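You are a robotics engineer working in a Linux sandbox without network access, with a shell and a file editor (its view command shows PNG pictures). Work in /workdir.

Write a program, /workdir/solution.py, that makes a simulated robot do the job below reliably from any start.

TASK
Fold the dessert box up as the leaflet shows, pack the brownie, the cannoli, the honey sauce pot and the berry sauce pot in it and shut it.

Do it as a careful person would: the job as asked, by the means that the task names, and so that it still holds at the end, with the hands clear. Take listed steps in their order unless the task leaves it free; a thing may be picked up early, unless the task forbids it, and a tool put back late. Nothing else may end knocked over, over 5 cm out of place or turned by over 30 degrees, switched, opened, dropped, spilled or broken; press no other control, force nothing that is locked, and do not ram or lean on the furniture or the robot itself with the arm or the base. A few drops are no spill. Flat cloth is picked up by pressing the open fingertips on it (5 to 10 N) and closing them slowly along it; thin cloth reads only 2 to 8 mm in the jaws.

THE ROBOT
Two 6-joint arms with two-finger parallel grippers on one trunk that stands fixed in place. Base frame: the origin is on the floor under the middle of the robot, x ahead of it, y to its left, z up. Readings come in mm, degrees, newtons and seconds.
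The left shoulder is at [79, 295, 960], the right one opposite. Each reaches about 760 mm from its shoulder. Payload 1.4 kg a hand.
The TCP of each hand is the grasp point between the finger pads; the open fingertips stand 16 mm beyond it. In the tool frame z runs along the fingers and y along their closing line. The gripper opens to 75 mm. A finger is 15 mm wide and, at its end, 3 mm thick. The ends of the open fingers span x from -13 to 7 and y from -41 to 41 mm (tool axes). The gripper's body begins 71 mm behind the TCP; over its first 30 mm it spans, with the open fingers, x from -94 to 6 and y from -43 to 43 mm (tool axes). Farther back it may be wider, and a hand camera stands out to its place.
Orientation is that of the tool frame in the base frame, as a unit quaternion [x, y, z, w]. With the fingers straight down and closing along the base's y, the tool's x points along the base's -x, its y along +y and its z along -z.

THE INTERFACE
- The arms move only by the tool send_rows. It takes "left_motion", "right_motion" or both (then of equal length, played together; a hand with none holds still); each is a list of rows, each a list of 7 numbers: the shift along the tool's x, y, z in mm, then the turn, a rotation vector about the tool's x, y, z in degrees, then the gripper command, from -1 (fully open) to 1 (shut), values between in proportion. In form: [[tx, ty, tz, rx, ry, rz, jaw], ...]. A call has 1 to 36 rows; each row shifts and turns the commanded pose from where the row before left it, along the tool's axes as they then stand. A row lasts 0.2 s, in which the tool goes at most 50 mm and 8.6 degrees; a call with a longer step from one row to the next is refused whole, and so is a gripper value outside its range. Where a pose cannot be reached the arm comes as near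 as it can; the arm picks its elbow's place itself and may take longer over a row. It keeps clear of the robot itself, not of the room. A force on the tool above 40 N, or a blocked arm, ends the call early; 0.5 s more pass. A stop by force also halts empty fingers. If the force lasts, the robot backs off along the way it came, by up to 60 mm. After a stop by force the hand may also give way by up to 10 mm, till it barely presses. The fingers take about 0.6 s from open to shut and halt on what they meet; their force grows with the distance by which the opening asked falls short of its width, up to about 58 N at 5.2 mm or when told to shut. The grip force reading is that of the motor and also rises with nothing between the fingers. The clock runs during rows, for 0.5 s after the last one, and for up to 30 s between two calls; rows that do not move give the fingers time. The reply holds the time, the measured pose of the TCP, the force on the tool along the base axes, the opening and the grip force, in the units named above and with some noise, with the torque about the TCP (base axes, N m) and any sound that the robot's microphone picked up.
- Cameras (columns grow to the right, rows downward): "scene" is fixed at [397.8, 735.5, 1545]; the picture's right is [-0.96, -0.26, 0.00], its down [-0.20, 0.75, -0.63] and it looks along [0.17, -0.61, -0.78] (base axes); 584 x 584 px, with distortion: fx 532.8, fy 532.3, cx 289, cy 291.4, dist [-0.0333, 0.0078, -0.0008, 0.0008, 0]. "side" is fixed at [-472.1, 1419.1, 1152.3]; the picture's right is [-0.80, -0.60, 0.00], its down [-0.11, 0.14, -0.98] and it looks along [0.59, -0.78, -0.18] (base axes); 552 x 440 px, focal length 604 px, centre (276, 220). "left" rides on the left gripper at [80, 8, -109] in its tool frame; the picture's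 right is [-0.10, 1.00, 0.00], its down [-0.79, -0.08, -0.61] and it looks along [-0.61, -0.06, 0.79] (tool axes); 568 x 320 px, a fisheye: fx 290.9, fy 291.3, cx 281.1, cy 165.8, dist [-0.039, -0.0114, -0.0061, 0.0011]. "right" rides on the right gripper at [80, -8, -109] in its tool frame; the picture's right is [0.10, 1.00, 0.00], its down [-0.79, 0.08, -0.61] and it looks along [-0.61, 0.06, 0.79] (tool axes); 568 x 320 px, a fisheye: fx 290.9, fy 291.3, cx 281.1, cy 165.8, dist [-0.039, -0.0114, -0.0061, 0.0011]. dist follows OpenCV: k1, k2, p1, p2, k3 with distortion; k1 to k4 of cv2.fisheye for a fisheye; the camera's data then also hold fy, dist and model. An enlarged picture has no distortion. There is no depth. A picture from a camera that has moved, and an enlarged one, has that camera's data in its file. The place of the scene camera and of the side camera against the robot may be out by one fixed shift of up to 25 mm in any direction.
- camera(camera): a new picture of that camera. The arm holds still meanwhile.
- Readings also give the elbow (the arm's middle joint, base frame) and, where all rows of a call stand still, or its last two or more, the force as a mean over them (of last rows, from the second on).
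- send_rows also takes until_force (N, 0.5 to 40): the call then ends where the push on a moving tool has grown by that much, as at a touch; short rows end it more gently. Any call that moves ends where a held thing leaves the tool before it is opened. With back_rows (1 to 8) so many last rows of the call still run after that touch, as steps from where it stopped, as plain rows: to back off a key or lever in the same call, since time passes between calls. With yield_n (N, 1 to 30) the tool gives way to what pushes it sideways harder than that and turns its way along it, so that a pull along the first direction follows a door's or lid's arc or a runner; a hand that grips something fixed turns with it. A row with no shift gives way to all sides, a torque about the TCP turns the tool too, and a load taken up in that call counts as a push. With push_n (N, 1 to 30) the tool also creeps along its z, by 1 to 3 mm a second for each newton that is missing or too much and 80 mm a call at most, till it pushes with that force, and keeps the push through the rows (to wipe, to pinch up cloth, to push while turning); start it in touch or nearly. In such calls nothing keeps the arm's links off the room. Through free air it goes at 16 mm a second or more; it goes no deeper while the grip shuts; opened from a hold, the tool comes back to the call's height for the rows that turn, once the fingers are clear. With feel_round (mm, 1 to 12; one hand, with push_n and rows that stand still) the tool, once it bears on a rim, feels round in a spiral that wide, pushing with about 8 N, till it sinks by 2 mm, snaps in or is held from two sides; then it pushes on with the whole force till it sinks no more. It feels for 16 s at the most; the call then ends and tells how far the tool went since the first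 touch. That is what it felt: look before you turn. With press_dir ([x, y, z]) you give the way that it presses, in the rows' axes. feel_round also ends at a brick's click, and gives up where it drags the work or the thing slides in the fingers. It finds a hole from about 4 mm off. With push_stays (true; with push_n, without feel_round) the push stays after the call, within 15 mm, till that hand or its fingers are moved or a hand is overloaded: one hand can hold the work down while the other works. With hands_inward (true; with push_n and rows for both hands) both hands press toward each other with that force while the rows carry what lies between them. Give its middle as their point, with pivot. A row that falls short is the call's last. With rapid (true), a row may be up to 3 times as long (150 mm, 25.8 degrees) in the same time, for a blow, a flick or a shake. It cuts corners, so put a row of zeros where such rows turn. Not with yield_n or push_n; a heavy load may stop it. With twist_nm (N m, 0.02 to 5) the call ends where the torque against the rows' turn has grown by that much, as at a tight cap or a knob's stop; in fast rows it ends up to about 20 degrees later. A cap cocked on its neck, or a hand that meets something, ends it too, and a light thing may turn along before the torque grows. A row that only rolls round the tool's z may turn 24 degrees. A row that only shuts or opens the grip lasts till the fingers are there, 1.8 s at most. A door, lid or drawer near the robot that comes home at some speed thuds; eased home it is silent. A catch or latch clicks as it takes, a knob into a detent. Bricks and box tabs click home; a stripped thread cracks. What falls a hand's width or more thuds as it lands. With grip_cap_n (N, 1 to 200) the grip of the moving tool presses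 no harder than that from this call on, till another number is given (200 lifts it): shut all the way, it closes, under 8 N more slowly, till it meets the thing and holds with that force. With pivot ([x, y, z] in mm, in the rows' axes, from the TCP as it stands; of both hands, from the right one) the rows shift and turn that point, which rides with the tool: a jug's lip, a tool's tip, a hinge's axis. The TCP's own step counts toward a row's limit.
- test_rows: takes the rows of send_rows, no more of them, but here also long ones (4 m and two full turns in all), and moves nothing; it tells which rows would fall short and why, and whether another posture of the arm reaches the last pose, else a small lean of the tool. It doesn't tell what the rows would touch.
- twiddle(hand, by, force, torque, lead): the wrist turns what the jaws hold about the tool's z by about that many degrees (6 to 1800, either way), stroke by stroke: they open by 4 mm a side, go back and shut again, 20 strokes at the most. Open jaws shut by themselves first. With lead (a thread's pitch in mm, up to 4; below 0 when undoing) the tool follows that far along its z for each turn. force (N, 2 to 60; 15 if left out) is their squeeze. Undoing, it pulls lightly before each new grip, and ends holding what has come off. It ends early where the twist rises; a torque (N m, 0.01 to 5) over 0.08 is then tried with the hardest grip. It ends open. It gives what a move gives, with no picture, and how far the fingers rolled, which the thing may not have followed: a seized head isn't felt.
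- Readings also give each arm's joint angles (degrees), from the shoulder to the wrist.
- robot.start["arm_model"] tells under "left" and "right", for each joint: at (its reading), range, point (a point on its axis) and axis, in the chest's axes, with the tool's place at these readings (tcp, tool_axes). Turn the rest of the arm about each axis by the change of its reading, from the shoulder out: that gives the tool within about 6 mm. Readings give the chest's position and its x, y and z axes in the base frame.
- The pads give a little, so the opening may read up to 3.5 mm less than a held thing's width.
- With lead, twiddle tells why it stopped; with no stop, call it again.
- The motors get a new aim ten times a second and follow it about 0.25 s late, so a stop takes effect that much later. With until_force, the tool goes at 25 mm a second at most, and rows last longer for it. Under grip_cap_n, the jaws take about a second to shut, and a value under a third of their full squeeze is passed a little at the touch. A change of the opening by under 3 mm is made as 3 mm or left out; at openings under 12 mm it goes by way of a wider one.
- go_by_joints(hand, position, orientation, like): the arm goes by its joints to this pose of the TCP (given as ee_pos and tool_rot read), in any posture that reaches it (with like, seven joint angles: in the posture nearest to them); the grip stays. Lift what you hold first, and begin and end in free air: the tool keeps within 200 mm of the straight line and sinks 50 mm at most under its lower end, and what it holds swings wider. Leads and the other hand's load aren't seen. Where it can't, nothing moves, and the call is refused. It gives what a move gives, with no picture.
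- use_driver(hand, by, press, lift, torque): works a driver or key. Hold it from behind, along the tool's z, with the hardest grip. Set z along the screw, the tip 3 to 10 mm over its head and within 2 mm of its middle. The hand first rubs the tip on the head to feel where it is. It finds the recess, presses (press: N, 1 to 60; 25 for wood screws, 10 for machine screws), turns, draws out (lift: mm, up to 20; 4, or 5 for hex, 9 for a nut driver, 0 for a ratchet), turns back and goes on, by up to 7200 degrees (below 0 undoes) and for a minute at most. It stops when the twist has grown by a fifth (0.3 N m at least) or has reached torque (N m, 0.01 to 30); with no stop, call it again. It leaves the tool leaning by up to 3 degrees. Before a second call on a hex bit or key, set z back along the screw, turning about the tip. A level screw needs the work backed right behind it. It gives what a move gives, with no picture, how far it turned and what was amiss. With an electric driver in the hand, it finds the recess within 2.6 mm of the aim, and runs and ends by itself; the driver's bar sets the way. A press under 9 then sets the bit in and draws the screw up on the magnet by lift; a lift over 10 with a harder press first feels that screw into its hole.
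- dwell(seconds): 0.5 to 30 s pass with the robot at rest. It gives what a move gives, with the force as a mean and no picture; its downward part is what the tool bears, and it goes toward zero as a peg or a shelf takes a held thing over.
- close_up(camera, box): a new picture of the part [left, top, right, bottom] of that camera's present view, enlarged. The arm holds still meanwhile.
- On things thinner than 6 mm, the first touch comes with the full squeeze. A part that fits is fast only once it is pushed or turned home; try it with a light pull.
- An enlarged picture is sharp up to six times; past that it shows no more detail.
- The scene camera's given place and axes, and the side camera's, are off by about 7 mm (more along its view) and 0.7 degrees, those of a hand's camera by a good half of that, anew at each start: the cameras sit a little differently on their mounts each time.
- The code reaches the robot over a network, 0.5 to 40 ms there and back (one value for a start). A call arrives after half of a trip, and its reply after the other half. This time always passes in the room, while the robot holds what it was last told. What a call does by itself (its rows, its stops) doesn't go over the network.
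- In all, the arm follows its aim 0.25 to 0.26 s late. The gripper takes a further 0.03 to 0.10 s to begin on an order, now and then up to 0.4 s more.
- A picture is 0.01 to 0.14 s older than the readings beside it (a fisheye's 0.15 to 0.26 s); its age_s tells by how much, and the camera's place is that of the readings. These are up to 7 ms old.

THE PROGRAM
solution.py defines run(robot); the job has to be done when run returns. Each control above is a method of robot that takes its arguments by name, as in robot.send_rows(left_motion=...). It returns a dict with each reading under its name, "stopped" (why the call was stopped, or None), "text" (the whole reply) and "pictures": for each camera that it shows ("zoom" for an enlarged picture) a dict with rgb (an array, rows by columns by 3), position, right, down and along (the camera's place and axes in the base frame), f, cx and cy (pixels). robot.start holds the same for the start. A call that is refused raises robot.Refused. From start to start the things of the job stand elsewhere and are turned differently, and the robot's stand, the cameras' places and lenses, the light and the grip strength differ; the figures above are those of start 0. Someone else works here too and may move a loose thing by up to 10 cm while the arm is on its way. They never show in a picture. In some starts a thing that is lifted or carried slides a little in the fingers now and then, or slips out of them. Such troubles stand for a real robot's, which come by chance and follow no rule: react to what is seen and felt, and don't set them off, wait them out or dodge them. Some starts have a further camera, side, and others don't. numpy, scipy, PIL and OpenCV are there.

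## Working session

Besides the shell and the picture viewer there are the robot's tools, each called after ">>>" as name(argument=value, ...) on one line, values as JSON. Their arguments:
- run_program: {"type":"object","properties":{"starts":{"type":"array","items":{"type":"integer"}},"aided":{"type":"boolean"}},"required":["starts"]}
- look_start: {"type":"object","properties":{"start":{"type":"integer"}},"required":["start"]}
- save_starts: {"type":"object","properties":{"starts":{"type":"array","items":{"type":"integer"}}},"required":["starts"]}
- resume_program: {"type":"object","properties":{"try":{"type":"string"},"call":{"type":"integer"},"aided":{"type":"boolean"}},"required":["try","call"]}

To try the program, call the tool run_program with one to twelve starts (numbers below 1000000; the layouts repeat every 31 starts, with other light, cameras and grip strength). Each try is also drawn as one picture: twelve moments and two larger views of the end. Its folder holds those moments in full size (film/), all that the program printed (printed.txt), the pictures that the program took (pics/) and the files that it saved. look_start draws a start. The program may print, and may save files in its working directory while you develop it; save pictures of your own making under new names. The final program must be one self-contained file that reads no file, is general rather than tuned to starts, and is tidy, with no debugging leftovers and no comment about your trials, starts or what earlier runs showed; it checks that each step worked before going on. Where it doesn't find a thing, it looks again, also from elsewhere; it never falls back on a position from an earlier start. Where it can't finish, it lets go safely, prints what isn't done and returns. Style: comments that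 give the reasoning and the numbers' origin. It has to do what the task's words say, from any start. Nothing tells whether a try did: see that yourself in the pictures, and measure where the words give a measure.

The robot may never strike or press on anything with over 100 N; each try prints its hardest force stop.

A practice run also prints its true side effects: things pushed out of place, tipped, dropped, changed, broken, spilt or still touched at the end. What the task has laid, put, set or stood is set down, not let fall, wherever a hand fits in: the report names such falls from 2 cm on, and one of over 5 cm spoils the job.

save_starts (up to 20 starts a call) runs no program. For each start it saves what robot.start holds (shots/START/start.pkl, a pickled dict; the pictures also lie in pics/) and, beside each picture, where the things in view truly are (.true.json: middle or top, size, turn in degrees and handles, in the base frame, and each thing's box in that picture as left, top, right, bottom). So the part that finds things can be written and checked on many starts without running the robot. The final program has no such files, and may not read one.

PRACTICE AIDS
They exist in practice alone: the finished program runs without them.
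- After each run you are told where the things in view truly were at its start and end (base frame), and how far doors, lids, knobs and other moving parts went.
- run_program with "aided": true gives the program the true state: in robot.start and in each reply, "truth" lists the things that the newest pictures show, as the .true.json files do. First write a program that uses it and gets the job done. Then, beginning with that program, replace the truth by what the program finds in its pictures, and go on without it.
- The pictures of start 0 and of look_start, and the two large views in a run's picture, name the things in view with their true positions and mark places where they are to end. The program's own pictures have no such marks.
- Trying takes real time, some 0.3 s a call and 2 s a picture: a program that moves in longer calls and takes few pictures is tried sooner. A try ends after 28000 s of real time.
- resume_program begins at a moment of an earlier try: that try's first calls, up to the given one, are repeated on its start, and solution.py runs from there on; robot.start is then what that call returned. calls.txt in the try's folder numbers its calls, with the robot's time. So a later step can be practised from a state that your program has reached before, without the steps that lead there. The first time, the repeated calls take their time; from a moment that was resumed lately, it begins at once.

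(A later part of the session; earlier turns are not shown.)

```bash
cd /workdir; cat dev/c4_paths.py; cat dev/c0_core.py
```

```text
# ---------------------------------------------------------------- the paths of the fingers

# A crease yields from about 14 degrees on, at 0.1 (ears) to 0.3 N m (walls, lid). Held for 5 s or
# more, it springs back to about 0.55 of the angle, so a right angle takes bending to 160.
# Most paths come in parts, between which the readings are looked at. Points and forces are in
# the box frame; an option is a choice of posture that does not change what the card feels.

class Grip:
    """A pinch on the front wall, or on a finished side wall, by which the box is held and slid."""

    def __init__(self, arm, wall, side, along, at, height=30):
        self.arm, self.wall, self.side, self.along, self.at, self.height = arm, wall, side, along, at, height

    def __repr__(self):
        return str((self.arm.name, self.wall, self.side, self.along, self.at))

    def pose(self, box, angle=90, press=0, lift=0):
        """With the front wall at `angle`; `lift` raises this wall, tipping the box on its far edge."""
        force = -press * Z
        if self.wall == 'front':
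            W = rot(Y, angle - 90)
            R = W @ rot(X, self.along) @ astride(-X, 0, self.side)
            p = np.array([-64, self.at, CARD / 2]) + W @ (self.height * Z)
            return box.pose(p + [128 - np.sqrt(128 ** 2 - lift ** 2), 0, lift], R, 0, None, force)
        # The moment moves the centre of pressure 60 mm in, or the far side would stand free.
        side = self.side
        W, foot = rot(X, -side * lift / 8), np.array([0, side * 104, 0])
        p = foot + W @ (np.array([self.at, side * 100, self.height]) - foot)
        R = W @ rot(Y, -self.along) @ astride(side * Y, 0, side)
        return box(p), box.R @ R, 0, np.r_[box.R @ force, box.R @ (side * 60 * press * X)]

    def approach(self, box):
        """Above the wall, astride it, and shut. A wall that leans out is taken more upright than it
        stands, so that the lower finger scoops it up."""
        angle = box.angles['front'] if self.wall == 'front' else 90
        shut = self.pose(box, min(90, angle + 24))
        p = self.pose(box, min(90, angle + 8))[0] if angle < 70 else self.pose(box, min(90, angle))[0]
        around = p, shut[1], 50 if angle < 70 else 38, NO_FORCE
        return [drawn_back(around, 65), around, shut]

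    def locate(self, box):
        """The box where the hand says that it is."""
        p, R = self.arm.pose()
        normal = box.R[:, 0 if self.wall == 'front' else 1]
        felt = R[:, 1] * np.sign(R[:, 1] @ normal)
        yaw = box.place[2] + (azimuth(felt) - azimuth(normal) + 180) % 360 - 180
        if self.wall == 'front':
            box = box.folded({'front': 90 - np.degrees(np.arcsin(felt[2]))})
        shift = p - self.pose(box.at((0, 0, yaw)), box.angles['front'])[0]
        return box.at((*shift[:2], yaw))


def grips(arm, wall, box):
    """Pinches that lean the hand away from the other one; the front wall's middle has a notch.
    A hand that brushed an adjoining wall would push the box away, so it keeps 5 mm off at least."""
    if wall == 'front':
        options = [(abs(a - 25) / 10 + abs(y - 35) / 10, Grip(arm, wall, k, -arm.side * a, arm.side * y, 33))
                   for k in (1, -1) for a in (0, 15, 25, 35, -15) for y in (35, 50, 65)]
    else:
        options = [(abs(a - 37) / 8 + abs(x + 15) / 20, Grip(arm, wall, arm.side, a, x, 33))
                   for a in (30, 35, 40, 45) for x in (-5, -10, -15, -20)]
    walls = partial(box.distance, names=[arm.name + ' outer', arm.name + ' inner'] if wall == 'front' else ['front'])
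    crowded = [max(crowding(arm, step, walls) for step in grip.approach(box)) for _, grip in options]
    return [(price + short / 2, grip) for (price, grip), short in zip(options, crowded) if short < 7]


DIP = -4.5      # a stroke begins at this angle, which presses the outer finger on the table


def stroke(box, out, option, thumb, angle, gap, press=0, jaw=None):
    """One finger, the thumb, stands by a crease, and the other beyond the flat panel's edge. As the
    hand rolls about the thumb by `angle`, that finger takes the edge up with it. The hand also pulls
    a little inwards, which keeps the thumb from creeping onto the panel."""
    return box.pose(thumb, astride(out, -angle, *option), gap, -out, -press * (Z + 0.18 * out), jaw)


def stroke_path(box, out, thumb, top, option):
    at = partial(stroke, box, out, option)
    return [at(thumb + 45 * Z, DIP, 75), at(thumb, DIP, 75, 20), at(thumb, top, 60, 20)]


def drag_parts(box, place, point, R):
    """The shut fingers press on the blank with 12 N and pull with what the table's friction takes."""
    point, pull = np.array([*point, CARD]), 6 * box.R.T @ unit([*(place - box.place)[:2], 0])
    way = [[box.at(box.place + t * (place - box.place)).pose(point, R, 0, None, pull - 12 * Z)] for t in (0.3, 0.6, 0.85, 1)]
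    return [[box.pose(point + 45 * Z, R, 0)], [box.pose(point, R, 0), box.pose(point, R, 0, None, -12 * Z)], *way]


def swing_parts(box, option):
    """Pinch the raised tuck flap and swing it up and over: lid and back wall follow as one plate."""
    def at(plate, flap, force=0, gap=0, shift=0):
        p = np.array([64 + shift, 40, CARD / 2]) + rot(-Y, plate) @ (189.5 * X) + rot(-Y, flap) @ (22 * X)
        return box.pose(p, astride(X, 90 - flap, *option), gap, None, rot(-Y, plate) @ (force * Z))
    now = box.angles['back']
    around = at(now, np.interp(now, [0, 20, 95], [90, 100, 148]), gap=66, shift=8)
    up = [at(a, np.interp(a, [0, 20, 95], [90, 100, 148]), 1.6) for a in (10, 20, 35, 50, 65, 80, 95) if a > now]
    return [[drawn_back(around, 60)], [around], [at(now, np.interp(now, [0, 20, 95], [90, 100, 148]))], up,
            [at(80, 140, 1), at(65, 128), at(52, 116)]]


def over_parts(box, option):
    """The leading finger of the open hand pushes that plate upright by its top, then slides down to
    the back wall and bends it over. It comes down late, as a low push would turn the blank about
    the holding finger; but before the ears meet the table, or the lid would bend instead."""
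    side, along, tilt = option
    R, hinge, now = rot(X, along) @ astride(X, tilt, side), np.array([64, 40, CARD / 2]), box.angles['back']

    def at(angle, radius, force=0, out=0, up=0, inward=0):
        W = rot(-Y, angle)
        return box.pose(hinge + W @ [radius, 0, -4 - out] + up * Z, R, 75, -X, W @ [-inward, 0, force])

    def top(angle, force=0, out=0, up=-34):
        return box.pose(hinge + rot(-Y, angle) @ (190 * X) + [9 + out, 0, up], R, 75, -X, -force * X)
    start = min(now, 88)
    return [[top(start, 0, 27, 70)], [top(start, 0, 27), top(start, 1)],
            [top(a, 1.5) for a in (60, 75, 90) if a > start] + [at(100, 145, 1.5), at(108, 120, 1.7)],
            [at(120, 100, 2, inward=0.7)], [at(129, 72, 3.5, inward=1.5)], [at(135, 55, 5.5, inward=1.5)],
            [at(143, 54, 8, inward=1)], [at(157, 54, 10)], [at(157, 54, 10)],
            [at(135, 54, 4), at(110, 54, 1), at(95, 54, 0, 15), at(90, 60, 0, 35, 70)]]


def hold_path(box, option):
    """Press the card on the table with the shut fingers; partly along them, as the wrist is weak across them."""
    point, towards, tilt, roll = option
    point, R = np.array([*point, CARD]), leaning(towards, tilt, roll)
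    return [box.pose(point + 45 * Z, R, 0), box.pose(point, R, 0, None, 18 * unit(0.4 * R[:, 2] - 0.6 * Z))]


def ear_parts(box, arm, wall, option):
    """The shut fingers push an ear in, to 160 degrees: it comes to rest at 95 and creeps on to 82."""
    side, end, ear = arm.side, 1 if wall == 'back' else -1, '%s %s ear' % (arm.name, wall)
    first, last, tilt, roll, last_roll = option

    def at(angle, force, out=0, y=141):
        bent, t = box.folded({ear: angle, wall: min(box.angles[wall], 90)} if angle > 0 else {ear: angle}), np.clip(angle / 150, 0, 1)
        p = box.local(bent.on(ear, [end * (88 if wall == 'front' else 85), side * (134 if angle > 30 else y), -5 - out]))
        R = leaning(side * (first + t * (last - first)), tilt, side * (roll + t * (last_roll - roll)))
        return box.pose(p, R, 0, None, box.R.T @ bent.frame(ear)[0] @ (force * Z))
    # A back ear has been bent backwards, so the fingers begin beyond its whole length and well
    # within its end. They push low, or its wall would lean in and wedge it on the side flap.
    if wall == 'back':
        (behind, *near), most = (at(0, 0, 66, 121), at(0, 0, 38, 121), at(0, 0, 15, 131)), 160
    else:
        (behind, *near), most = (at(0, 0, 20), at(0, 0, 15, 134)), 152
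    return [[drawn_back(behind, 55)], [behind], [*near, at(0, 0.5), at(25, 1)], [at(50, 1.2), at(75, 1.2)],
            [at(95, 1.2), at(115, 1.2)], [at(135, 1.5), at(most, 1.8)], [at(most, 1.8)],
            [at(130, 1), at(100, 0), at(75, 0), at(65, 0, 25)]]


def sweep_parts(box, arm, option):
    """The shut fingers go under the side flap, lift it by its end and bend it over the ears. They
    follow the curve that the three creases take by themselves, or the flap would slide off them."""
    out, side = arm.side * Y, arm.side

    def at(z, y):
        return box.pose([-15, side * y, z], astride(out, 50, *option), 0)

    def on(outer, inner, tilt, radius=57, force=2.0):
        """On the inner wall; both angles are from the table."""
        W, V = rot(cross(out, Z), outer), rot(cross(out, Z), inner)
        p = np.array([-15, side * 103, CARD / 2]) + W @ (65 * out) + V @ (radius * out - 4 * Z)
        return box.pose(p, astride(out, tilt, *option), 0, None, V @ (force * Z))
    return [[at(30, 275)], [at(18, 262), at(14, 226)], [on(12, 17, 50, force=1)], [on(30, 36, 50, force=1.3)],
            [on(52, 58, 50, force=1), on(72, 83, 50, force=1.5)], [on(90, 112, 50), on(90, 135, 48, 54)],
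            [on(90, 165, 42, 52, 2.5)], [on(90, 197, 36, 50, 3)],
            [on(88, 160, 42, 52, 1), on(70, 125, 46, 54, 0), at(125, 160), at(150, 200)]]


def roll_parts(box, arm, option):
    """The leading finger of the open hand rolls the inner wall over the ears and down, while the
    trailing one keeps the outer wall upright; then the jaws shut on the double wall."""
    out, side, (along, first_along, x) = arm.side * Y, arm.side, option

    def on(outer, inner, tilt, gap=75, force=0.0, off=0, up=0):
        W, V = rot(cross(out, Z), outer), rot(cross(out, Z), inner)
        p = np.array([x, side * 103, CARD / 2 + up]) + W @ (65 * out) + V @ (52 * out - (6 + off) * Z)
        R = rot(Y, -np.interp(tilt, [0, 40], [along, first_along])) @ astride(out, tilt, side)
        return box.pose(p, R, gap, -out, V @ (force * Z))

    def at(z, tilt, gap, inward, down, t=1.0, jaw=None):
        """By the trailing finger. The hand lies flatter as it sinks, to bring its palm over the fold."""
        R = rot(Y, -np.interp(tilt, [3, 40], [along + t * (42 - along), first_along])) @ astride(out, tilt, side)
        return box.pose([x + t * (36 - x), side * 105, z], R, gap, out, [0, -side * inward, -down], jaw)

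    def under(outer, tilt, force=0.0, off=0):
        """By the trailing finger too, on the outer wall."""
        W = rot(cross(out, Z), outer)
        R = rot(Y, -np.interp(tilt, [0, 40], [along, first_along])) @ astride(out, tilt, side)
        return box.pose([x, side * 103, CARD / 2] + W @ (43 * out - (2 + off) * Z), R, 75, out, W @ (force * Z))
    if box.angles[arm.name + ' inner'] < 30:
        upright = [[on(45, 95, 40, off=20, up=30)], [on(45, 95, 40, off=10)],
                   [on(68, 125, 40, force=1.5), on(86, 160, 38, force=2)], [on(90, 184, 24, 70, 2.5)]]
    else:       # once rolled, the inner wall no longer brings the outer one up: it would jam on the ears
        now = np.clip(box.angles[arm.name + ' outer'], 30, 68)
        upright = [[drawn_back(under(now, 58, off=12), 50)], [under(now, 58, off=12)],
                   [under(now, 58, 1), under(70, 46, 5)], [under(90, 26, 7)]]
    # Where friction locks the inner wall against the pad, the hand rolls outwards as it squeezes.
    return [*upright,
            [at(55, 3, 58, 6, 2, 0), at(48, 0, 56, 6, 5, 0.2), at(42, -2, 52, 6, 6, 0.4), at(33, -3, 46, 6, 5, 0.7),
             at(22, -4, 38, 5, 3), at(16, -4, 32, 4, 1)],
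            *([at(15, -4, 20, 2, -1), at(15, tilt, 9, 1, -3, jaw=0)] for tilt in (-1, 3, 7, 11, 11))]


def palm(box, arm, y, force, tilt, gap, up=0):
    """With the fingers astride the double wall at y, the edge of the hand's body presses on its top."""
    R = rot(Y, -48) @ astride(arm.side * Y, tilt, arm.side)
    edge, force = R @ [6, 0, -87], force * unit(0.45 * R[:, 2] - 0.55 * Z)
    tips = np.array([40, arm.side * y - 0.5 * edge[1], 69 + up - edge[2]])
    return box(tips), box.R @ R, gap, np.r_[box.R @ force, box.R @ cross(edge, force)]


def lean_parts(box, arm, loose, option):
    """The shut fingers push the lid back to 32 degrees; it rests at about 15. A back wall that is
    still loose gives instead, and then rests some 6 degrees farther back."""
    def at(angle, force=0.0, off=0):
        bent = box.folded({'lid': 0, 'back': 90 + 0.75 * angle} if loose else {'lid': angle, 'back': 90})
        p = box.local(bent.on('lid', [128 + 70, arm.side * 66, CARD + 3 + off]))
        return box.pose(p, leaning(*option), 0, None, rot(-Y, angle) @ ((0.6 if loose else 1) * force * X))
    now = max(box.angles['lid'] + box.angles['back'] - 90, 0)
    clear = drawn_back(at(now, 0, 25), 50)
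    return [[clear], [at(now, 0, 15)], [at(0), at(-16, 3.5)], [at(-30, 4)], [at(-32, 4)], [at(-18, 1), at(-8, 0, 15), clear]]


def wing_parts(box, arm, option):
    """The near finger brings a wing round to the front, and the jaws pinch it flat on the lid: it
    comes to rest at about 102. At first the hand turns with the wing and pushes its edge with the
    finger's back; on a shorter lever the lid would fold instead. The lid is held forward in the
    pinch, which takes out its backward lean."""
    side, name, (tilt, most) = arm.side, arm.name + ' wing', option

    def at(wing, lid, turned, force=0.0, depth=30, height=58, gap=66, off=4, back=91, jaw=None):
        bent, turned = box.folded({name: wing, 'lid': lid, 'back': back}), min(turned, most)
        off += (54 - depth) * max(sin(turned + 13 - wing), 0)       # the finger's back tapers by 13 degrees
        p = box.local(bent.on(name, [128 + height, side * (92 + depth), -off]))
        R = rot(Z, side * turned) @ rot(X, -side * tilt) @ astride(-X, 0, -side)
        normal = bent.folded({name: wing - 12}).frame(name)[0] @ Z      # a little outwards, or the tip slides to the crease
        return box.pose(p, R, gap, -X, force * (box.R.T @ normal), jaw)
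    now, lid = min(box.angles[name], 0), box.angles['lid']
    rest, held = 0.75 * lid, np.clip(-lid, 0, 12)
    behind = at(now, lid, 15, off=28, back=box.angles['back'] - 3)
    return [[drawn_back(behind, 62)], [behind], [at(now, lid, 15, 1), at(22, lid + 2, 20, 2.2)], [at(45, lid + 2, 40, 3)],
            [at(62, lid + 2, 45, 4.5, 33)], [at(76, lid + 2, 45, 6.5, 36, 60)], [at(88, lid + 2, 45, 6.5, 37, 60)],
< truncated lines 245-498 >
...n min((q - self.limits[:, 0]).min(), (self.limits[:, 1] - q).min(), q[2] - 22)

    def lead(self, q, force):
        """How far the aim must lie beyond the joints for the fingertips to exert this force (N) and
        moment (N mm)."""
        p, _, P, A = self.true(q)
        return np.degrees((cross(A, p - P) @ force[:3] + A @ force[3:]) / 1000 / STIFF)

    def trace(self, path, speed):
        """Joint goals, one for each row, through the poses (p, R[, gap[, force]]) of a path."""
        q, gap, force = self.goal, self.gap, self.force
        p, R = self.true(q)[:2]
        steps = []
        for pose in path:
            p1, R1 = np.asarray(pose[0], float), pose[1]
            gap1 = gap if len(pose) < 3 or pose[2] is None else pose[2]
            force1 = np.r_[pose[3] if len(pose) > 3 else [], np.zeros(6)][:6]
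            w = rotvec(R1 @ R.T)
            n = int(np.ceil(max(np.linalg.norm(p1 - p) / (0.2 * speed), np.linalg.norm(w) / min(7, speed / 12),
                                np.linalg.norm((force1 - force)[:3]) / 5, 1e-6)))
            for t in np.arange(1, n + 1) / n:
                q = self.solve(p + t * (p1 - p), turn(t * w) @ R, q)
                if q is None:
                    raise Failed('the %s arm does not reach %s' % (self.name, np.round(p1)))
                steps.append((q, gap1, force + t * (force1 - force)))
            p, R, gap, force = p1, R1, gap1, force1
        return self.eased(steps)

    def eased(self, steps):
        """A joint that is stopped short coasts on through its friction; so a long last step comes in three."""
        (q0, _, force0), (q, gap, force) = ([(self.goal, None, self.force)] + steps)[-2:]
        shares = (0.55, 0.85, 1) if np.abs(q - q0)[:3].max() > 1.2 else (1,)
        return steps[:-1] + [(q0 + t * (q - q0), gap, force0 + t * (force - force0)) for t in shares]

    def rows(self, steps):
        """Rows that lead the joints to these goals against their friction."""
        rows = []
        for q, gap, force in steps:
            change = q - self.goal
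            way = np.where(np.abs(change) > 0.08, np.sign(change), self.way)
            self.trim[way != self.way] = 0
            self.goal, self.way, self.gap, self.force = q, way, gap, force
            lead, (p, R) = (1 + FLEX) * self.lead(q, force), self.chain(q)[:2]
            for share in np.arange(1, 0, -0.03):
                aim = q + way * SLACK + self.trim + share * lead
                p1, R1 = self.chain(np.clip(aim, self.limits[:, 0] + 2, self.limits[:, 1] - 2))[:2]
                if np.linalg.norm(p1 - p) < MOST_LEAD[0] and np.linalg.norm(rotvec(R1 @ R.T)) < MOST_LEAD[1]:
                    break
            p, R = self.aim
            shift, w = (p1 - TIP * R1[:, 2]) - (p - TIP * R[:, 2]), rotvec(R.T @ R1)
            n = int(np.ceil(max(np.linalg.norm(shift) / 49, np.linalg.norm(w) / 8.5, 1e-6)))
            for i in range(n):
                rows.append([float(v) for v in (*(R @ turn(w * i / n)).T @ shift / n, *w / n,
                                                np.clip(1 - gap / 37.5, -1, 1))])
            self.aim = p1, R1
        return rows


class Rig:
    """The robot: moves the arms along paths and takes pictures."""

    def __init__(self, robot):
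        self.robot = robot
        self.left, self.right = Arm('left', robot.start), Arm('right', robot.start)
        self.arms = (self.left, self.right)
        self.reply = robot.start
        self.clicks = 0

    def other(self, arm):
        return self.right if arm is self.left else self.left

    def send(self, steps, persist=False, **options):
        """Play steps (joint goals, gap, force) for the arms given. With `persist`, go on after the
        jolt of card that snaps through, which the robot feels as a blow."""
        count = max(map(len, steps.values()))
        steps = {arm: s + s[-1:] * (count - len(s)) for arm, s in steps.items()}
        done = resumed = 0
        while done < count:
            rows, index = {arm: [] for arm in steps}, []
            while done + len(set(index)) < count and len(index) < 32:
                i = done + len(set(index))
                new = {arm: arm.rows([s[i]]) for arm, s in steps.items()}
                most = max(map(len, new.values()))
                for arm, r in new.items():
                    rows[arm] += r + [[0.0] * 6 + r[-1][6:]] * (most - len(r))
                index += [i] * most
            before = {arm: arm.reading for arm in self.arms}
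            self.reply = self.robot.send_rows(**{a.name + '_motion': r for a, r in rows.items()}, **options)
            text, stopped = self.reply['text'], self.reply['stopped']
            self.clicks += text.count('click')
            for arm in self.arms:
                arm.read(self.reply)
            done = index[-1] + 1
            short = [arm for arm in rows if arm.name + ' hand out of reach' in text]
            if not stopped and not short:
                continue
            meant = {arm: (arm.goal, arm.gap, arm.force) for arm in self.arms}
            for arm in self.arms if stopped else short:     # the measured pose has become the commanded one
                arm.aim, arm.goal, arm.lost = arm.reading if arm in rows else before[arm], arm.q.copy(), True
                arm.way, arm.trim, arm.force = np.zeros(6), np.zeros(6), np.zeros(6)
            row = re.search(r'row (\d+).*(left the tool|blocked%s)' % ('|passed its limit' if persist else ''), stopped or '')
            if not row or resumed > 3 or any(len(arm.load) for arm in rows):
                raise Failed(stopped or 'out of reach')
            # Card that slides out of the jaws is no fault, nor is a soft arm that lags. Go on from
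            # that row; the stop has let both hands go slack, so build their forces up anew.
            done = min(index[min(int(row[1]), len(index)) - 1], count - 1)
            steps = {**{arm: [m] * count for arm, m in meant.items() if m[2].any()}, **steps}
            n = int(max(np.linalg.norm(s[done][2][:3]) for s in steps.values()) / 4) + 1
            steps = {arm: [(*s[done][:2], s[done][2] * (i + 1) / n) for i in range(n)] + s[done + 1:]
                     for arm, s in steps.items()}
            count, done, resumed = n + count - done - 1, 0, resumed + 1

    def regain(self, arm):
        """Command the pose that the hand has, so that the commanded pose is known again."""
        reply, name = self.reply, arm.name
        try:
            self.reply = self.robot.go_by_joints(hand=name, position=reply[name + '_ee_pos'],
                                                 orientation=reply[name + '_tool_rot'],
                                                 like=reply[name + '_joint angles'])
        except self.robot.Refused:
            return
        arm.aim, arm.goal, arm.way, arm.lost = arm.reading, arm.q.copy(), np.zeros(6), False
        arm.read(self.reply)

    def move(self, paths, speed=200, wait=0, **options):
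        """Play a path for each of the arms given; wait adds rows at rest."""
        steps = {arm: arm.trace(path, speed) for arm, path in paths.items()}
        self.send({arm: s + s[-1:] * wait for arm, s in steps.items()}, **options)

    def dwell(self, seconds):
        self.reply = self.robot.dwell(seconds=seconds)
        for arm in self.arms:
            arm.read(self.reply)

    def push(self, arm, paths, speed=100, most=26):
        """Play paths against a spring: each makes up for the force that the last one lacked."""
        extra = np.zeros(6)
        for path in paths:
            path = [(p, R, gap, force + extra) for p, R, gap, force in path]
            path = [(p, R, gap, force * min(1, most / (np.linalg.norm(force[:3]) + 1e-6))) for p, R, gap, force in path]
            self.move({arm: path}, speed)
            extra[:3] += 0.7 * arm.missing()

    def urge(self, arm, paths, speed, most):
        """The same where the force turns far on the way: only its size is made up, by `most` at most."""
        more = 0
        for path in paths:
            self.move({arm: [(p, R, gap, force * max(0.5, 1 + more / np.linalg.norm(force[:3]))) for p, R, gap, force in path]}, speed)
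            more = np.clip(more + 0.7 * arm.missing() @ unit(arm.force[:3]), -1.5, most)

    def bear(self, arm, step, wait, **options):
        """Change the force on the spot. The aim leads the joints the way of that force, or their
        friction would take 10 N of it."""
        lead = arm.lead(arm.goal, step[3])
        arm.way = np.where(np.abs(lead) > 1, np.sign(lead), arm.way)
        self.move({arm: [step]}, 45, wait=wait, **options)

    def swing(self, arm, goals, gap=None, wait=0):
        """Go through these joint readings in straight lines in joint space."""
        line = [arm.goal]
        for q in goals:
            n = 1
            while True:     # as few rows as keep each within the robot's limits
                leg = [line[-1] + (q - line[-1]) * t for t in np.arange(n + 1) / n]
                poses = [arm.chain(v)[:2] for v in leg]
                worst = max(max(np.linalg.norm(b[0] - a[0]) / 45, np.linalg.norm(rotvec(b[1] @ a[1].T)) / 8)
                            for a, b in zip(poses, poses[1:]))
                if worst <= 1:
                    break
                n = max(n + 1, int(n * worst))
            line += leg[1:]
        steps = arm.eased([(v, arm.gap if gap is None else gap, NO_FORCE) for v in line[1:]])
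        self.send({arm: steps + steps[-1:] * wait})

    def settle(self, arm, within=2):
        """Work the joints that rest off their goal closer to it. Only for a hand in free air."""
        for _ in range(3):
            if arm.miss() < within:
                return
            miss = arm.goal - arm.q
            way = np.where(np.abs(miss) > 0.15, np.sign(miss), arm.way)
            arm.trim = np.clip(np.where(way == arm.way, arm.trim + 0.8 * miss, 0), -1.5, 1.5)
            arm.way = way
            self.send({arm: [(arm.goal, arm.gap, arm.force)]})

    def let_go(self, arm, gap, back=70):
        """Open the jaws, creeping back meanwhile so that they come off the card, and draw away."""
        p, R = arm.true(arm.goal)[:2]
        for far in (back, 0.7 * back, 0.4 * back, 4):       # as far as the arm can
            try:
                steps = arm.trace([(p - d * R[:, 2], R, gap) for d in (1, 2, 3, 4, far)], 150)
            except Failed:
                continue
            return self.send({arm: steps})
        raise Failed('the %s hand cannot draw back' % arm.name)

    def look(self, arm):
        """A picture from this hand's camera, with what is needed to place it."""
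        return hand_view(arm, self.robot.camera(camera=arm.name)['pictures'][arm.name])


# ---------------------------------------------------------------- cameras

class View:
    """A picture with the place of its camera; the columns of R are right, down and along."""

    def __init__(self, picture):
        self.rgb = picture['rgb']
        self.p = np.array(picture['position'], float)
        self.R = np.column_stack([picture[k] for k in ('right', 'down', 'along')]).astype(float)
        self.f = np.array([picture['f'], picture.get('fy', picture['f'])])
        self.centre = np.array([picture['cx'], picture['cy']])
        self.dist = picture.get('dist')
        self.fisheye = picture.get('model') == 'fisheye'
        self.smooth = cv2.GaussianBlur(self.rgb.astype(np.float32), (0, 0), 0.7)

    def project(self, points, place=None):
        p, R = place or (self.p, self.R)
        x, y, z = np.moveaxis((points - p) @ R, -1, 0)
        k = self.dist
        if self.fisheye:
            r = np.hypot(x, y) + 1e-9
            t = np.arctan2(r, z)
            t2 = np.minimum(t, 1.3) ** 2
            s = t * (1 + t2 * (k[0] + t2 * (k[1] + t2 * (k[2] + t2 * k[3])))) / r
            a, b = x * s, y * s
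        else:
            z = np.maximum(z, 1e-3)
            a, b = x / z, y / z
            if k is not None:
                r2 = np.minimum(a * a + b * b, 1.5)
                g = 1 + r2 * (k[0] + r2 * (k[1] + r2 * k[4]))
                a, b = (a * g + 2 * k[2] * a * b + k[3] * (r2 + 2 * a * a),
                        b * g + k[2] * (r2 + 2 * b * b) + 2 * k[3] * a * b)
        return np.stack([a, b], -1) * self.f + self.centre

    def inside(self, pixels, margin=3):
        size = np.array(self.rgb.shape[1::-1])
        return ((pixels > margin) & (pixels < size - 1 - margin)).all(-1)

    def colours(self, pixels):
        return np.stack([map_coordinates(self.smooth[..., k], [pixels[..., 1], pixels[..., 0]], order=1)
                         for k in range(3)], -1)


def hand_view(arm, picture):
    view = View(picture)
    R = view.R @ arm.mount[1].T      # the camera's given place tells where the hand was read to be
    view.name, view.arm = arm.name, arm
    view.q = arm.solve(view.p - R @ arm.mount[0], R, arm.q, np.zeros(len(ERRORS)))
    if view.q is None:
        view.q = arm.q.copy()
    view.p, view.R = camera_place(view, arm.errors)
    return view


def camera_place(view, errors):
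    p, R = view.arm.true(view.q, errors)[:2]
    return p + R @ (view.arm.mount[0] + errors[12:15]), R @ turn(errors[15:18]) @ view.arm.mount[1]


# ---------------------------------------------------------------- clearance

def hand_balls(gap, side):
    """Balls (x, y, z, radius) that fill the hand, from the fingertips, in tool axes."""
    balls = []
    for s in (-1, 1):
        y = gap / 2
        balls += [(x, s * (y + dy), z, r) for x, dy, z, r in (
            (4, 2, -2, 2.5), (-3, 2, -2, 2.5), (3, 3, -14, 4), (-14, 3, -14, 4), (1, 5, -30, 6), (-13, 5, -30, 6),
            (-27, 5, -30, 6), (-1, 9, -47, 8), (-21, 9, -47, 8), (-41, 9, -47, 8),
            (-5, 14, -67, 12), (-31, 14, -67, 12), (-57, 14, -69, 12), (-84, 14, -74, 10))]
        balls += [(x, s * 30, -93, 15) for x in (-8, -44, -80)]
    balls += [(-8, 0, -93, 15), (-88, 0, -103, 20), (-44, 0, -120, 31), (-44, 0, -155, 31),
              (10, 4 * side, -148, 7), (35, 5 * side, -146, 7), (60, 6 * side, -143, 7), (90, 8 * side, -138, 21)]
    return np.array(balls, float)


def arm_balls(arm, q, gap):
    """Centres and radii of balls that fill the hand and the arm. The forearm is cranked at the elbow."""
    p, R, P, A = arm.true(q)
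    hand = np.vstack([hand_balls(gap, arm.side), arm.load])
    wrist = P[4] + A[4] * ((P[5] - P[4]) @ A[4])     # where the last two axes meet
    crank = P[2] + 62 * unit(cross(P[3] - P[2], A[2]))
    link = [(wrist, 33), (wrist + 1.2 * (P[4] - wrist), 33), (P[3] + 12 * A[3], 35), (P[3] - 12 * A[3], 35)]
    link += [(P[3] + t * (crank - P[3]), 30 + 10 * t) for t in (0.17, 0.34, 0.51, 0.68, 0.85)] + [((P[2] + crank) / 2, 55)]
    link += [(P[2] + t * (P[1] - P[2]), 38) for t in (0.1, 0.3, 0.5, 0.7)]
    return (np.vstack([hand[:, :3] @ R.T + p, [c for c, _ in link]]), np.r_[hand[:, 3], [r for _, r in link]])
```

```bash
cd /workdir; sed -n 272,445p dev/c6_job.py
```

```text
        """Plans of the left hand for swinging and bending the back wall, and of the right for holding."""
        towards = azimuth(box([20, -190, 0]) - self.right.points[0]) - box.place[2]
        options = [(i + tilt / 20 + abs(aside) / 35, (point, towards + aside, tilt, roll))
                   for i, point in enumerate([(20, -190), (20, -215), (45, -205), (-15, -185)])
                   for tilt, aside in [*product((15, 28), (0, -35, 35)), (40, 0), (50, 0)] for roll in (0, -45, 45, -90, 90)]
        hold = partial(self.choose, self.right, options, partial(hold_path, box), panels=UPPER + ['back'],
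                       boxes=[box.folded({'back': a, 'flap': 65}) for a in range(80, 161, 16)])
        roughly = follow(self.right, hold_path(box, ((20, -200), towards, 35, 0)))
        beside = roughly and Sweep(self.right, roughly)
        leans = (0, -10, 10, -20, 20, -30)
        swing = self.choose(self.left, [(abs(a) / 10, (k, a)) for k in (1, -1) for a in leans],
                            lambda o: sum(swing_parts(box, o), [])[1::2], beside)
        over = self.choose(self.left, [(abs(a) / 10 + abs(t - 10) / 10, (k, a, t)) for k in (1, -1) for a in leans for t in (10, 0, 20)],
                           lambda o: ends(over_parts(box.folded({'back': 45}), o))[:-1], beside)
        work = together(swing, over)
        return work, hold(work.sweep) if work.score > -30 else work

    def arrange_for_back(self):
        def work(box, _):
            plans = [self.plan_flap(box)] if box.angles['flap'] < 50 else []
            if not plans or plans[0].score > -30:
                plans += self.plan_back(box)
            plan = min(plans, key=lambda plan: plan.score)
            return plan._replace(score=plan.score - max(372 - box.p[0], 0) / 1.5)      # a folded arm presses badly
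        self.arrange(FOR_BACK, work)

    def raise_flap(self):
        """The back wall has no free edge to take it by, so the tuck flap is creased now, as a handle."""
        self.arrange_for_back()
        arm = self.left
        at = self.curl(arm, 'flap', self.best(self.plan_flap(self.box)), (13, 13, 14, 14, 16, 18), 22)
        self.dwell(3)
        self.move({arm: [at(48, arm.width, 21, 60), at(20, 60, 12), at(10, 60)]}, 100)
        p, R = arm.true(arm.goal)[:2]
        self.move({arm: [(p + 85 * Z, R, 70)]}, 150)
        self.expect({'flap': 66})

    def raise_back(self):
        """The right hand holds the blank down by its side flap; the left bends the back wall to 160."""
        self.arrange_for_back()
        left, right, box = *self.arms, self.box
        work, hold = self.plan_back(box)
        (swing, over), (above, press) = self.best(work), hold_path(box, self.best(hold))
        self.approach(right, above)
        self.move({right: [(press[0] + 14 * Z, press[1], 0)]}, 120)
        p = press[0] - 0.8 * (right.pose()[0] - press[0]) * [1, 1, 0]      # make up for what the soft joints missed
        self.move({right: [(p, press[1], 0), (p, *press[1:])]}, 50)
        if box.angles['back'] < 30:
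            above, around, pinch, up, down = swing_parts(box, swing)
            self.travel(left, above[0])
            self.move({left: around}, 100)
            self.move({left: pinch}, 60, wait=3, grip_cap_n=200)
            if not 1 < left.width < 7:
                raise Failed('the pinch has missed the tuck flap')
            self.move({left: up}, 150)
            self.dwell(3)
            self.move({left: down}, 170)
            self.let_go(left, 60, 75)
            self.expect({'back': 44, 'flap': 62})
            self.sense(['back', 'flap'])
        parts = over_parts(self.box, over)
        self.travel(left, parts[0][0])
        self.move({left: parts[1] + parts[2]}, 150)
        self.push(left, parts[3:9], 120, 19)
        self.dwell(6)       # sets it at about 88; beyond 90, its ears and the lid's wings get in the way
        self.move({left: parts[9]}, 150)
        self.let_go(right, 0, 60)
        self.expect({'back': 97, 'left back ear': -42, 'right back ear': -42})

    # ------------------------------------------------------------ the side walls

    def holder(self, arm):
        """The hand and the wall that hold the box while this arm works on its own side."""
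        other = self.other(arm)
        return other, other.name if other.name in self.locked else 'front'

    def plan_ear(self, arm, wall, box, beside):
        if wall == 'front':
            options = [(abs(roll) / 30 + abs(last + 80) / 10, (-65, last, tilt, roll, roll + more))
                       for roll in (0, 30, -30, 60) for more in (30, 0) for tilt in (25, 35) for last in (-80, -60)]
        else:
            options = enumerate([(-80, -20, 50, 90, 90), (-80, -20, 58, 90, 60), (-80, -35, 58, 90, 90), (-80, -20, 50, 90, 60),
                                 (-80, 0, 50, 90, 30), (-65, -20, 50, 90, 60)])
        box = box.folded({'front': 85})
        return self.choose(arm, options, lambda o: ends(ear_parts(box, arm, wall, o))[:-2], beside, [box], UPPER + ['back'])

    def plan_sweep(self, arm, box, beside):
        options = [(abs(abs(a) - 10) / 10, (k, a)) for k in (1, -1) for a in (0, 10, -10, 20, -20, 30, -30)]

        def path(option):
            parts = sweep_parts(box, arm, option)
            return [parts[1][0]] + ends(parts)[:-1]
        return self.choose(arm, options, path, beside, [box.folded({'back': 88})], UPPER)

    def arrange_for_flap(self, arm, angle):
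        def work(box, beside):
            plans = [self.plan_sweep(arm, box, beside)]
            for wall in ('back', 'front'):
                if plans[-1].score > -30 and box.angles['%s %s ear' % (arm.name, wall)] < 75:
                    plans.append(self.plan_ear(arm, wall, box, beside))
            return together(*plans)
        self.arrange(FOR_FLAP[arm.name], work, *self.holder(arm), angle)

    def fold_ear(self, arm, wall):
        """A loose front wall is held at 85 meanwhile: upright, its ear would wedge on the side flap."""
        self.arrange_for_flap(arm, 90 if self.locked else 85)
        above, behind, *push, away = ear_parts(self.box, arm, wall, self.best(self.plan_ear(arm, wall, self.box, self.beside(arm))))
        self.travel(arm, above[0])
        self.move({arm: behind}, 150)
        self.settle(arm, 4)
        self.push(arm, push, 100, 5)
        self.dwell(9)
        self.move({arm: away}, 200)
        self.expect({'%s %s ear' % (arm.name, wall): 92})

    def lift_side(self, arm):
        """The holder tips the box, so that a fingertip gets under the side flap. A loose front wall
        leans out at first, which lifts its ear off the flap; then its edge stops the flap upright."""
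        self.arrange_for_flap(arm, 91 if self.locked else 85)
        grip, box, leant = self.grip, self.box, 91 if self.locked else 80
        option, before = self.best(self.plan_sweep(arm, box, self.beside(arm))), grip.locate(box).place
        parts = sweep_parts(box, arm, option)
        self.travel(arm, parts[0][0])
        self.move({grip.arm: [grip.pose(box, 91, lift=lift) for lift in (0, 25, 55)]}, 80)
        self.move({arm: parts[1]}, 70, persist=True)
        self.move({grip.arm: [grip.pose(box, 91, lift=25), grip.pose(box, leant, 2), grip.pose(box, leant, 19)], arm: parts[2]}, 70, wait=1)
        self.box = box.at(box.place + grip.locate(box).place - before)
        parts = sweep_parts(self.box, arm, option)
        self.push(arm, parts[3:5], 120, 6)
        held_back = arm.miss()
        self.move({grip.arm: [grip.pose(box, 91, 19)]}, 100)
        if held_back > 13 and self.snagged < 2:     # it is about 3 otherwise
            self.snagged += 1
            self.move({arm: [parts[3][0], parts[2][0], parts[0][0]]}, 150)
            self.expect({arm.name + ' outer': 25, 'front': 91})
            self.lean_lid(arm)
            raise Failed('the side flap has caught on the wing')
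        self.push(arm, parts[5:8], 120, 10)
        self.dwell(3)
        self.move({arm: parts[8]}, 170)
        self.expect({'front': 90, arm.name + ' outer': 48, arm.name + ' top': 52, arm.name + ' inner': 6})

    def plan_roll(self, arm, box, beside):
        options = [(abs(a - 35) / 8 + abs(t - 30) / 10 + abs(x) / 10, (a, t, x)) for a in (35, 45) for t in (20, 30, 40) for x in (0, -10)]
        return self.choose(arm, options, lambda o: ends(roll_parts(box, arm, o)[:6]) + [palm(box, arm, 95, 24, -6, 9)],
                           beside, [box.folded({'back': 90})], UPPER)

    def press_side(self, arm, squeezes, force, cap):
        """Shut the jaws on the double wall and press on its fold till both tabs have clicked home."""
        for squeeze in squeezes:    # the tabs scrape over the floor; lifting a little between squeezes frees them
            self.move({arm: squeeze}, 60, wait=3, persist=True, grip_cap_n=200)
            if arm.width < 11.5:
                break
        if not 6 < arm.width < 11.5:
            raise Failed('the jaws are %.0f mm wide on the double wall' % arm.width)
        if squeeze is not squeezes[0]:
            self.move({arm: squeezes[0][1:]}, 60, persist=True)
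        p, R = arm.pose()
        on = partial(palm, self.box, arm, arm.side * self.box.local(p + R @ [6, 0, -45])[1])
        self.move({arm: [on(4, -4, 0)]}, 45, grip_cap_n=cap)
        # The tabs are over their slots only while the jaws are shut, but then the pads' friction
        # takes up much of the push. So the jaws also open a little and shut again under the load.
        for more, gap, wait in ((0, 0, 3), (4, 0, 3), (3, 13, 2), (4, 0, 6)):
            if self.clicks < 2:
                self.bear(arm, on(force + more, -4, gap), wait)
        if self.clicks >= 2:        # the inner wall goes down its last millimetre only when it is let go
            self.bear(arm, on(force - 2, -4, 15), 3)
        return on

    def roll_side(self, arm):
        """Roll the inner wall down and lock it; that takes about 25 N."""
        self.arrange(FOR_ROLL[arm.name], partial(self.plan_roll, arm), *self.holder(arm), 90 if self.locked else 94)
        parts = roll_parts(self.box, arm, self.best(self.plan_roll(arm, self.box, self.beside(arm))))
        self.travel(arm, parts[0][0])
```

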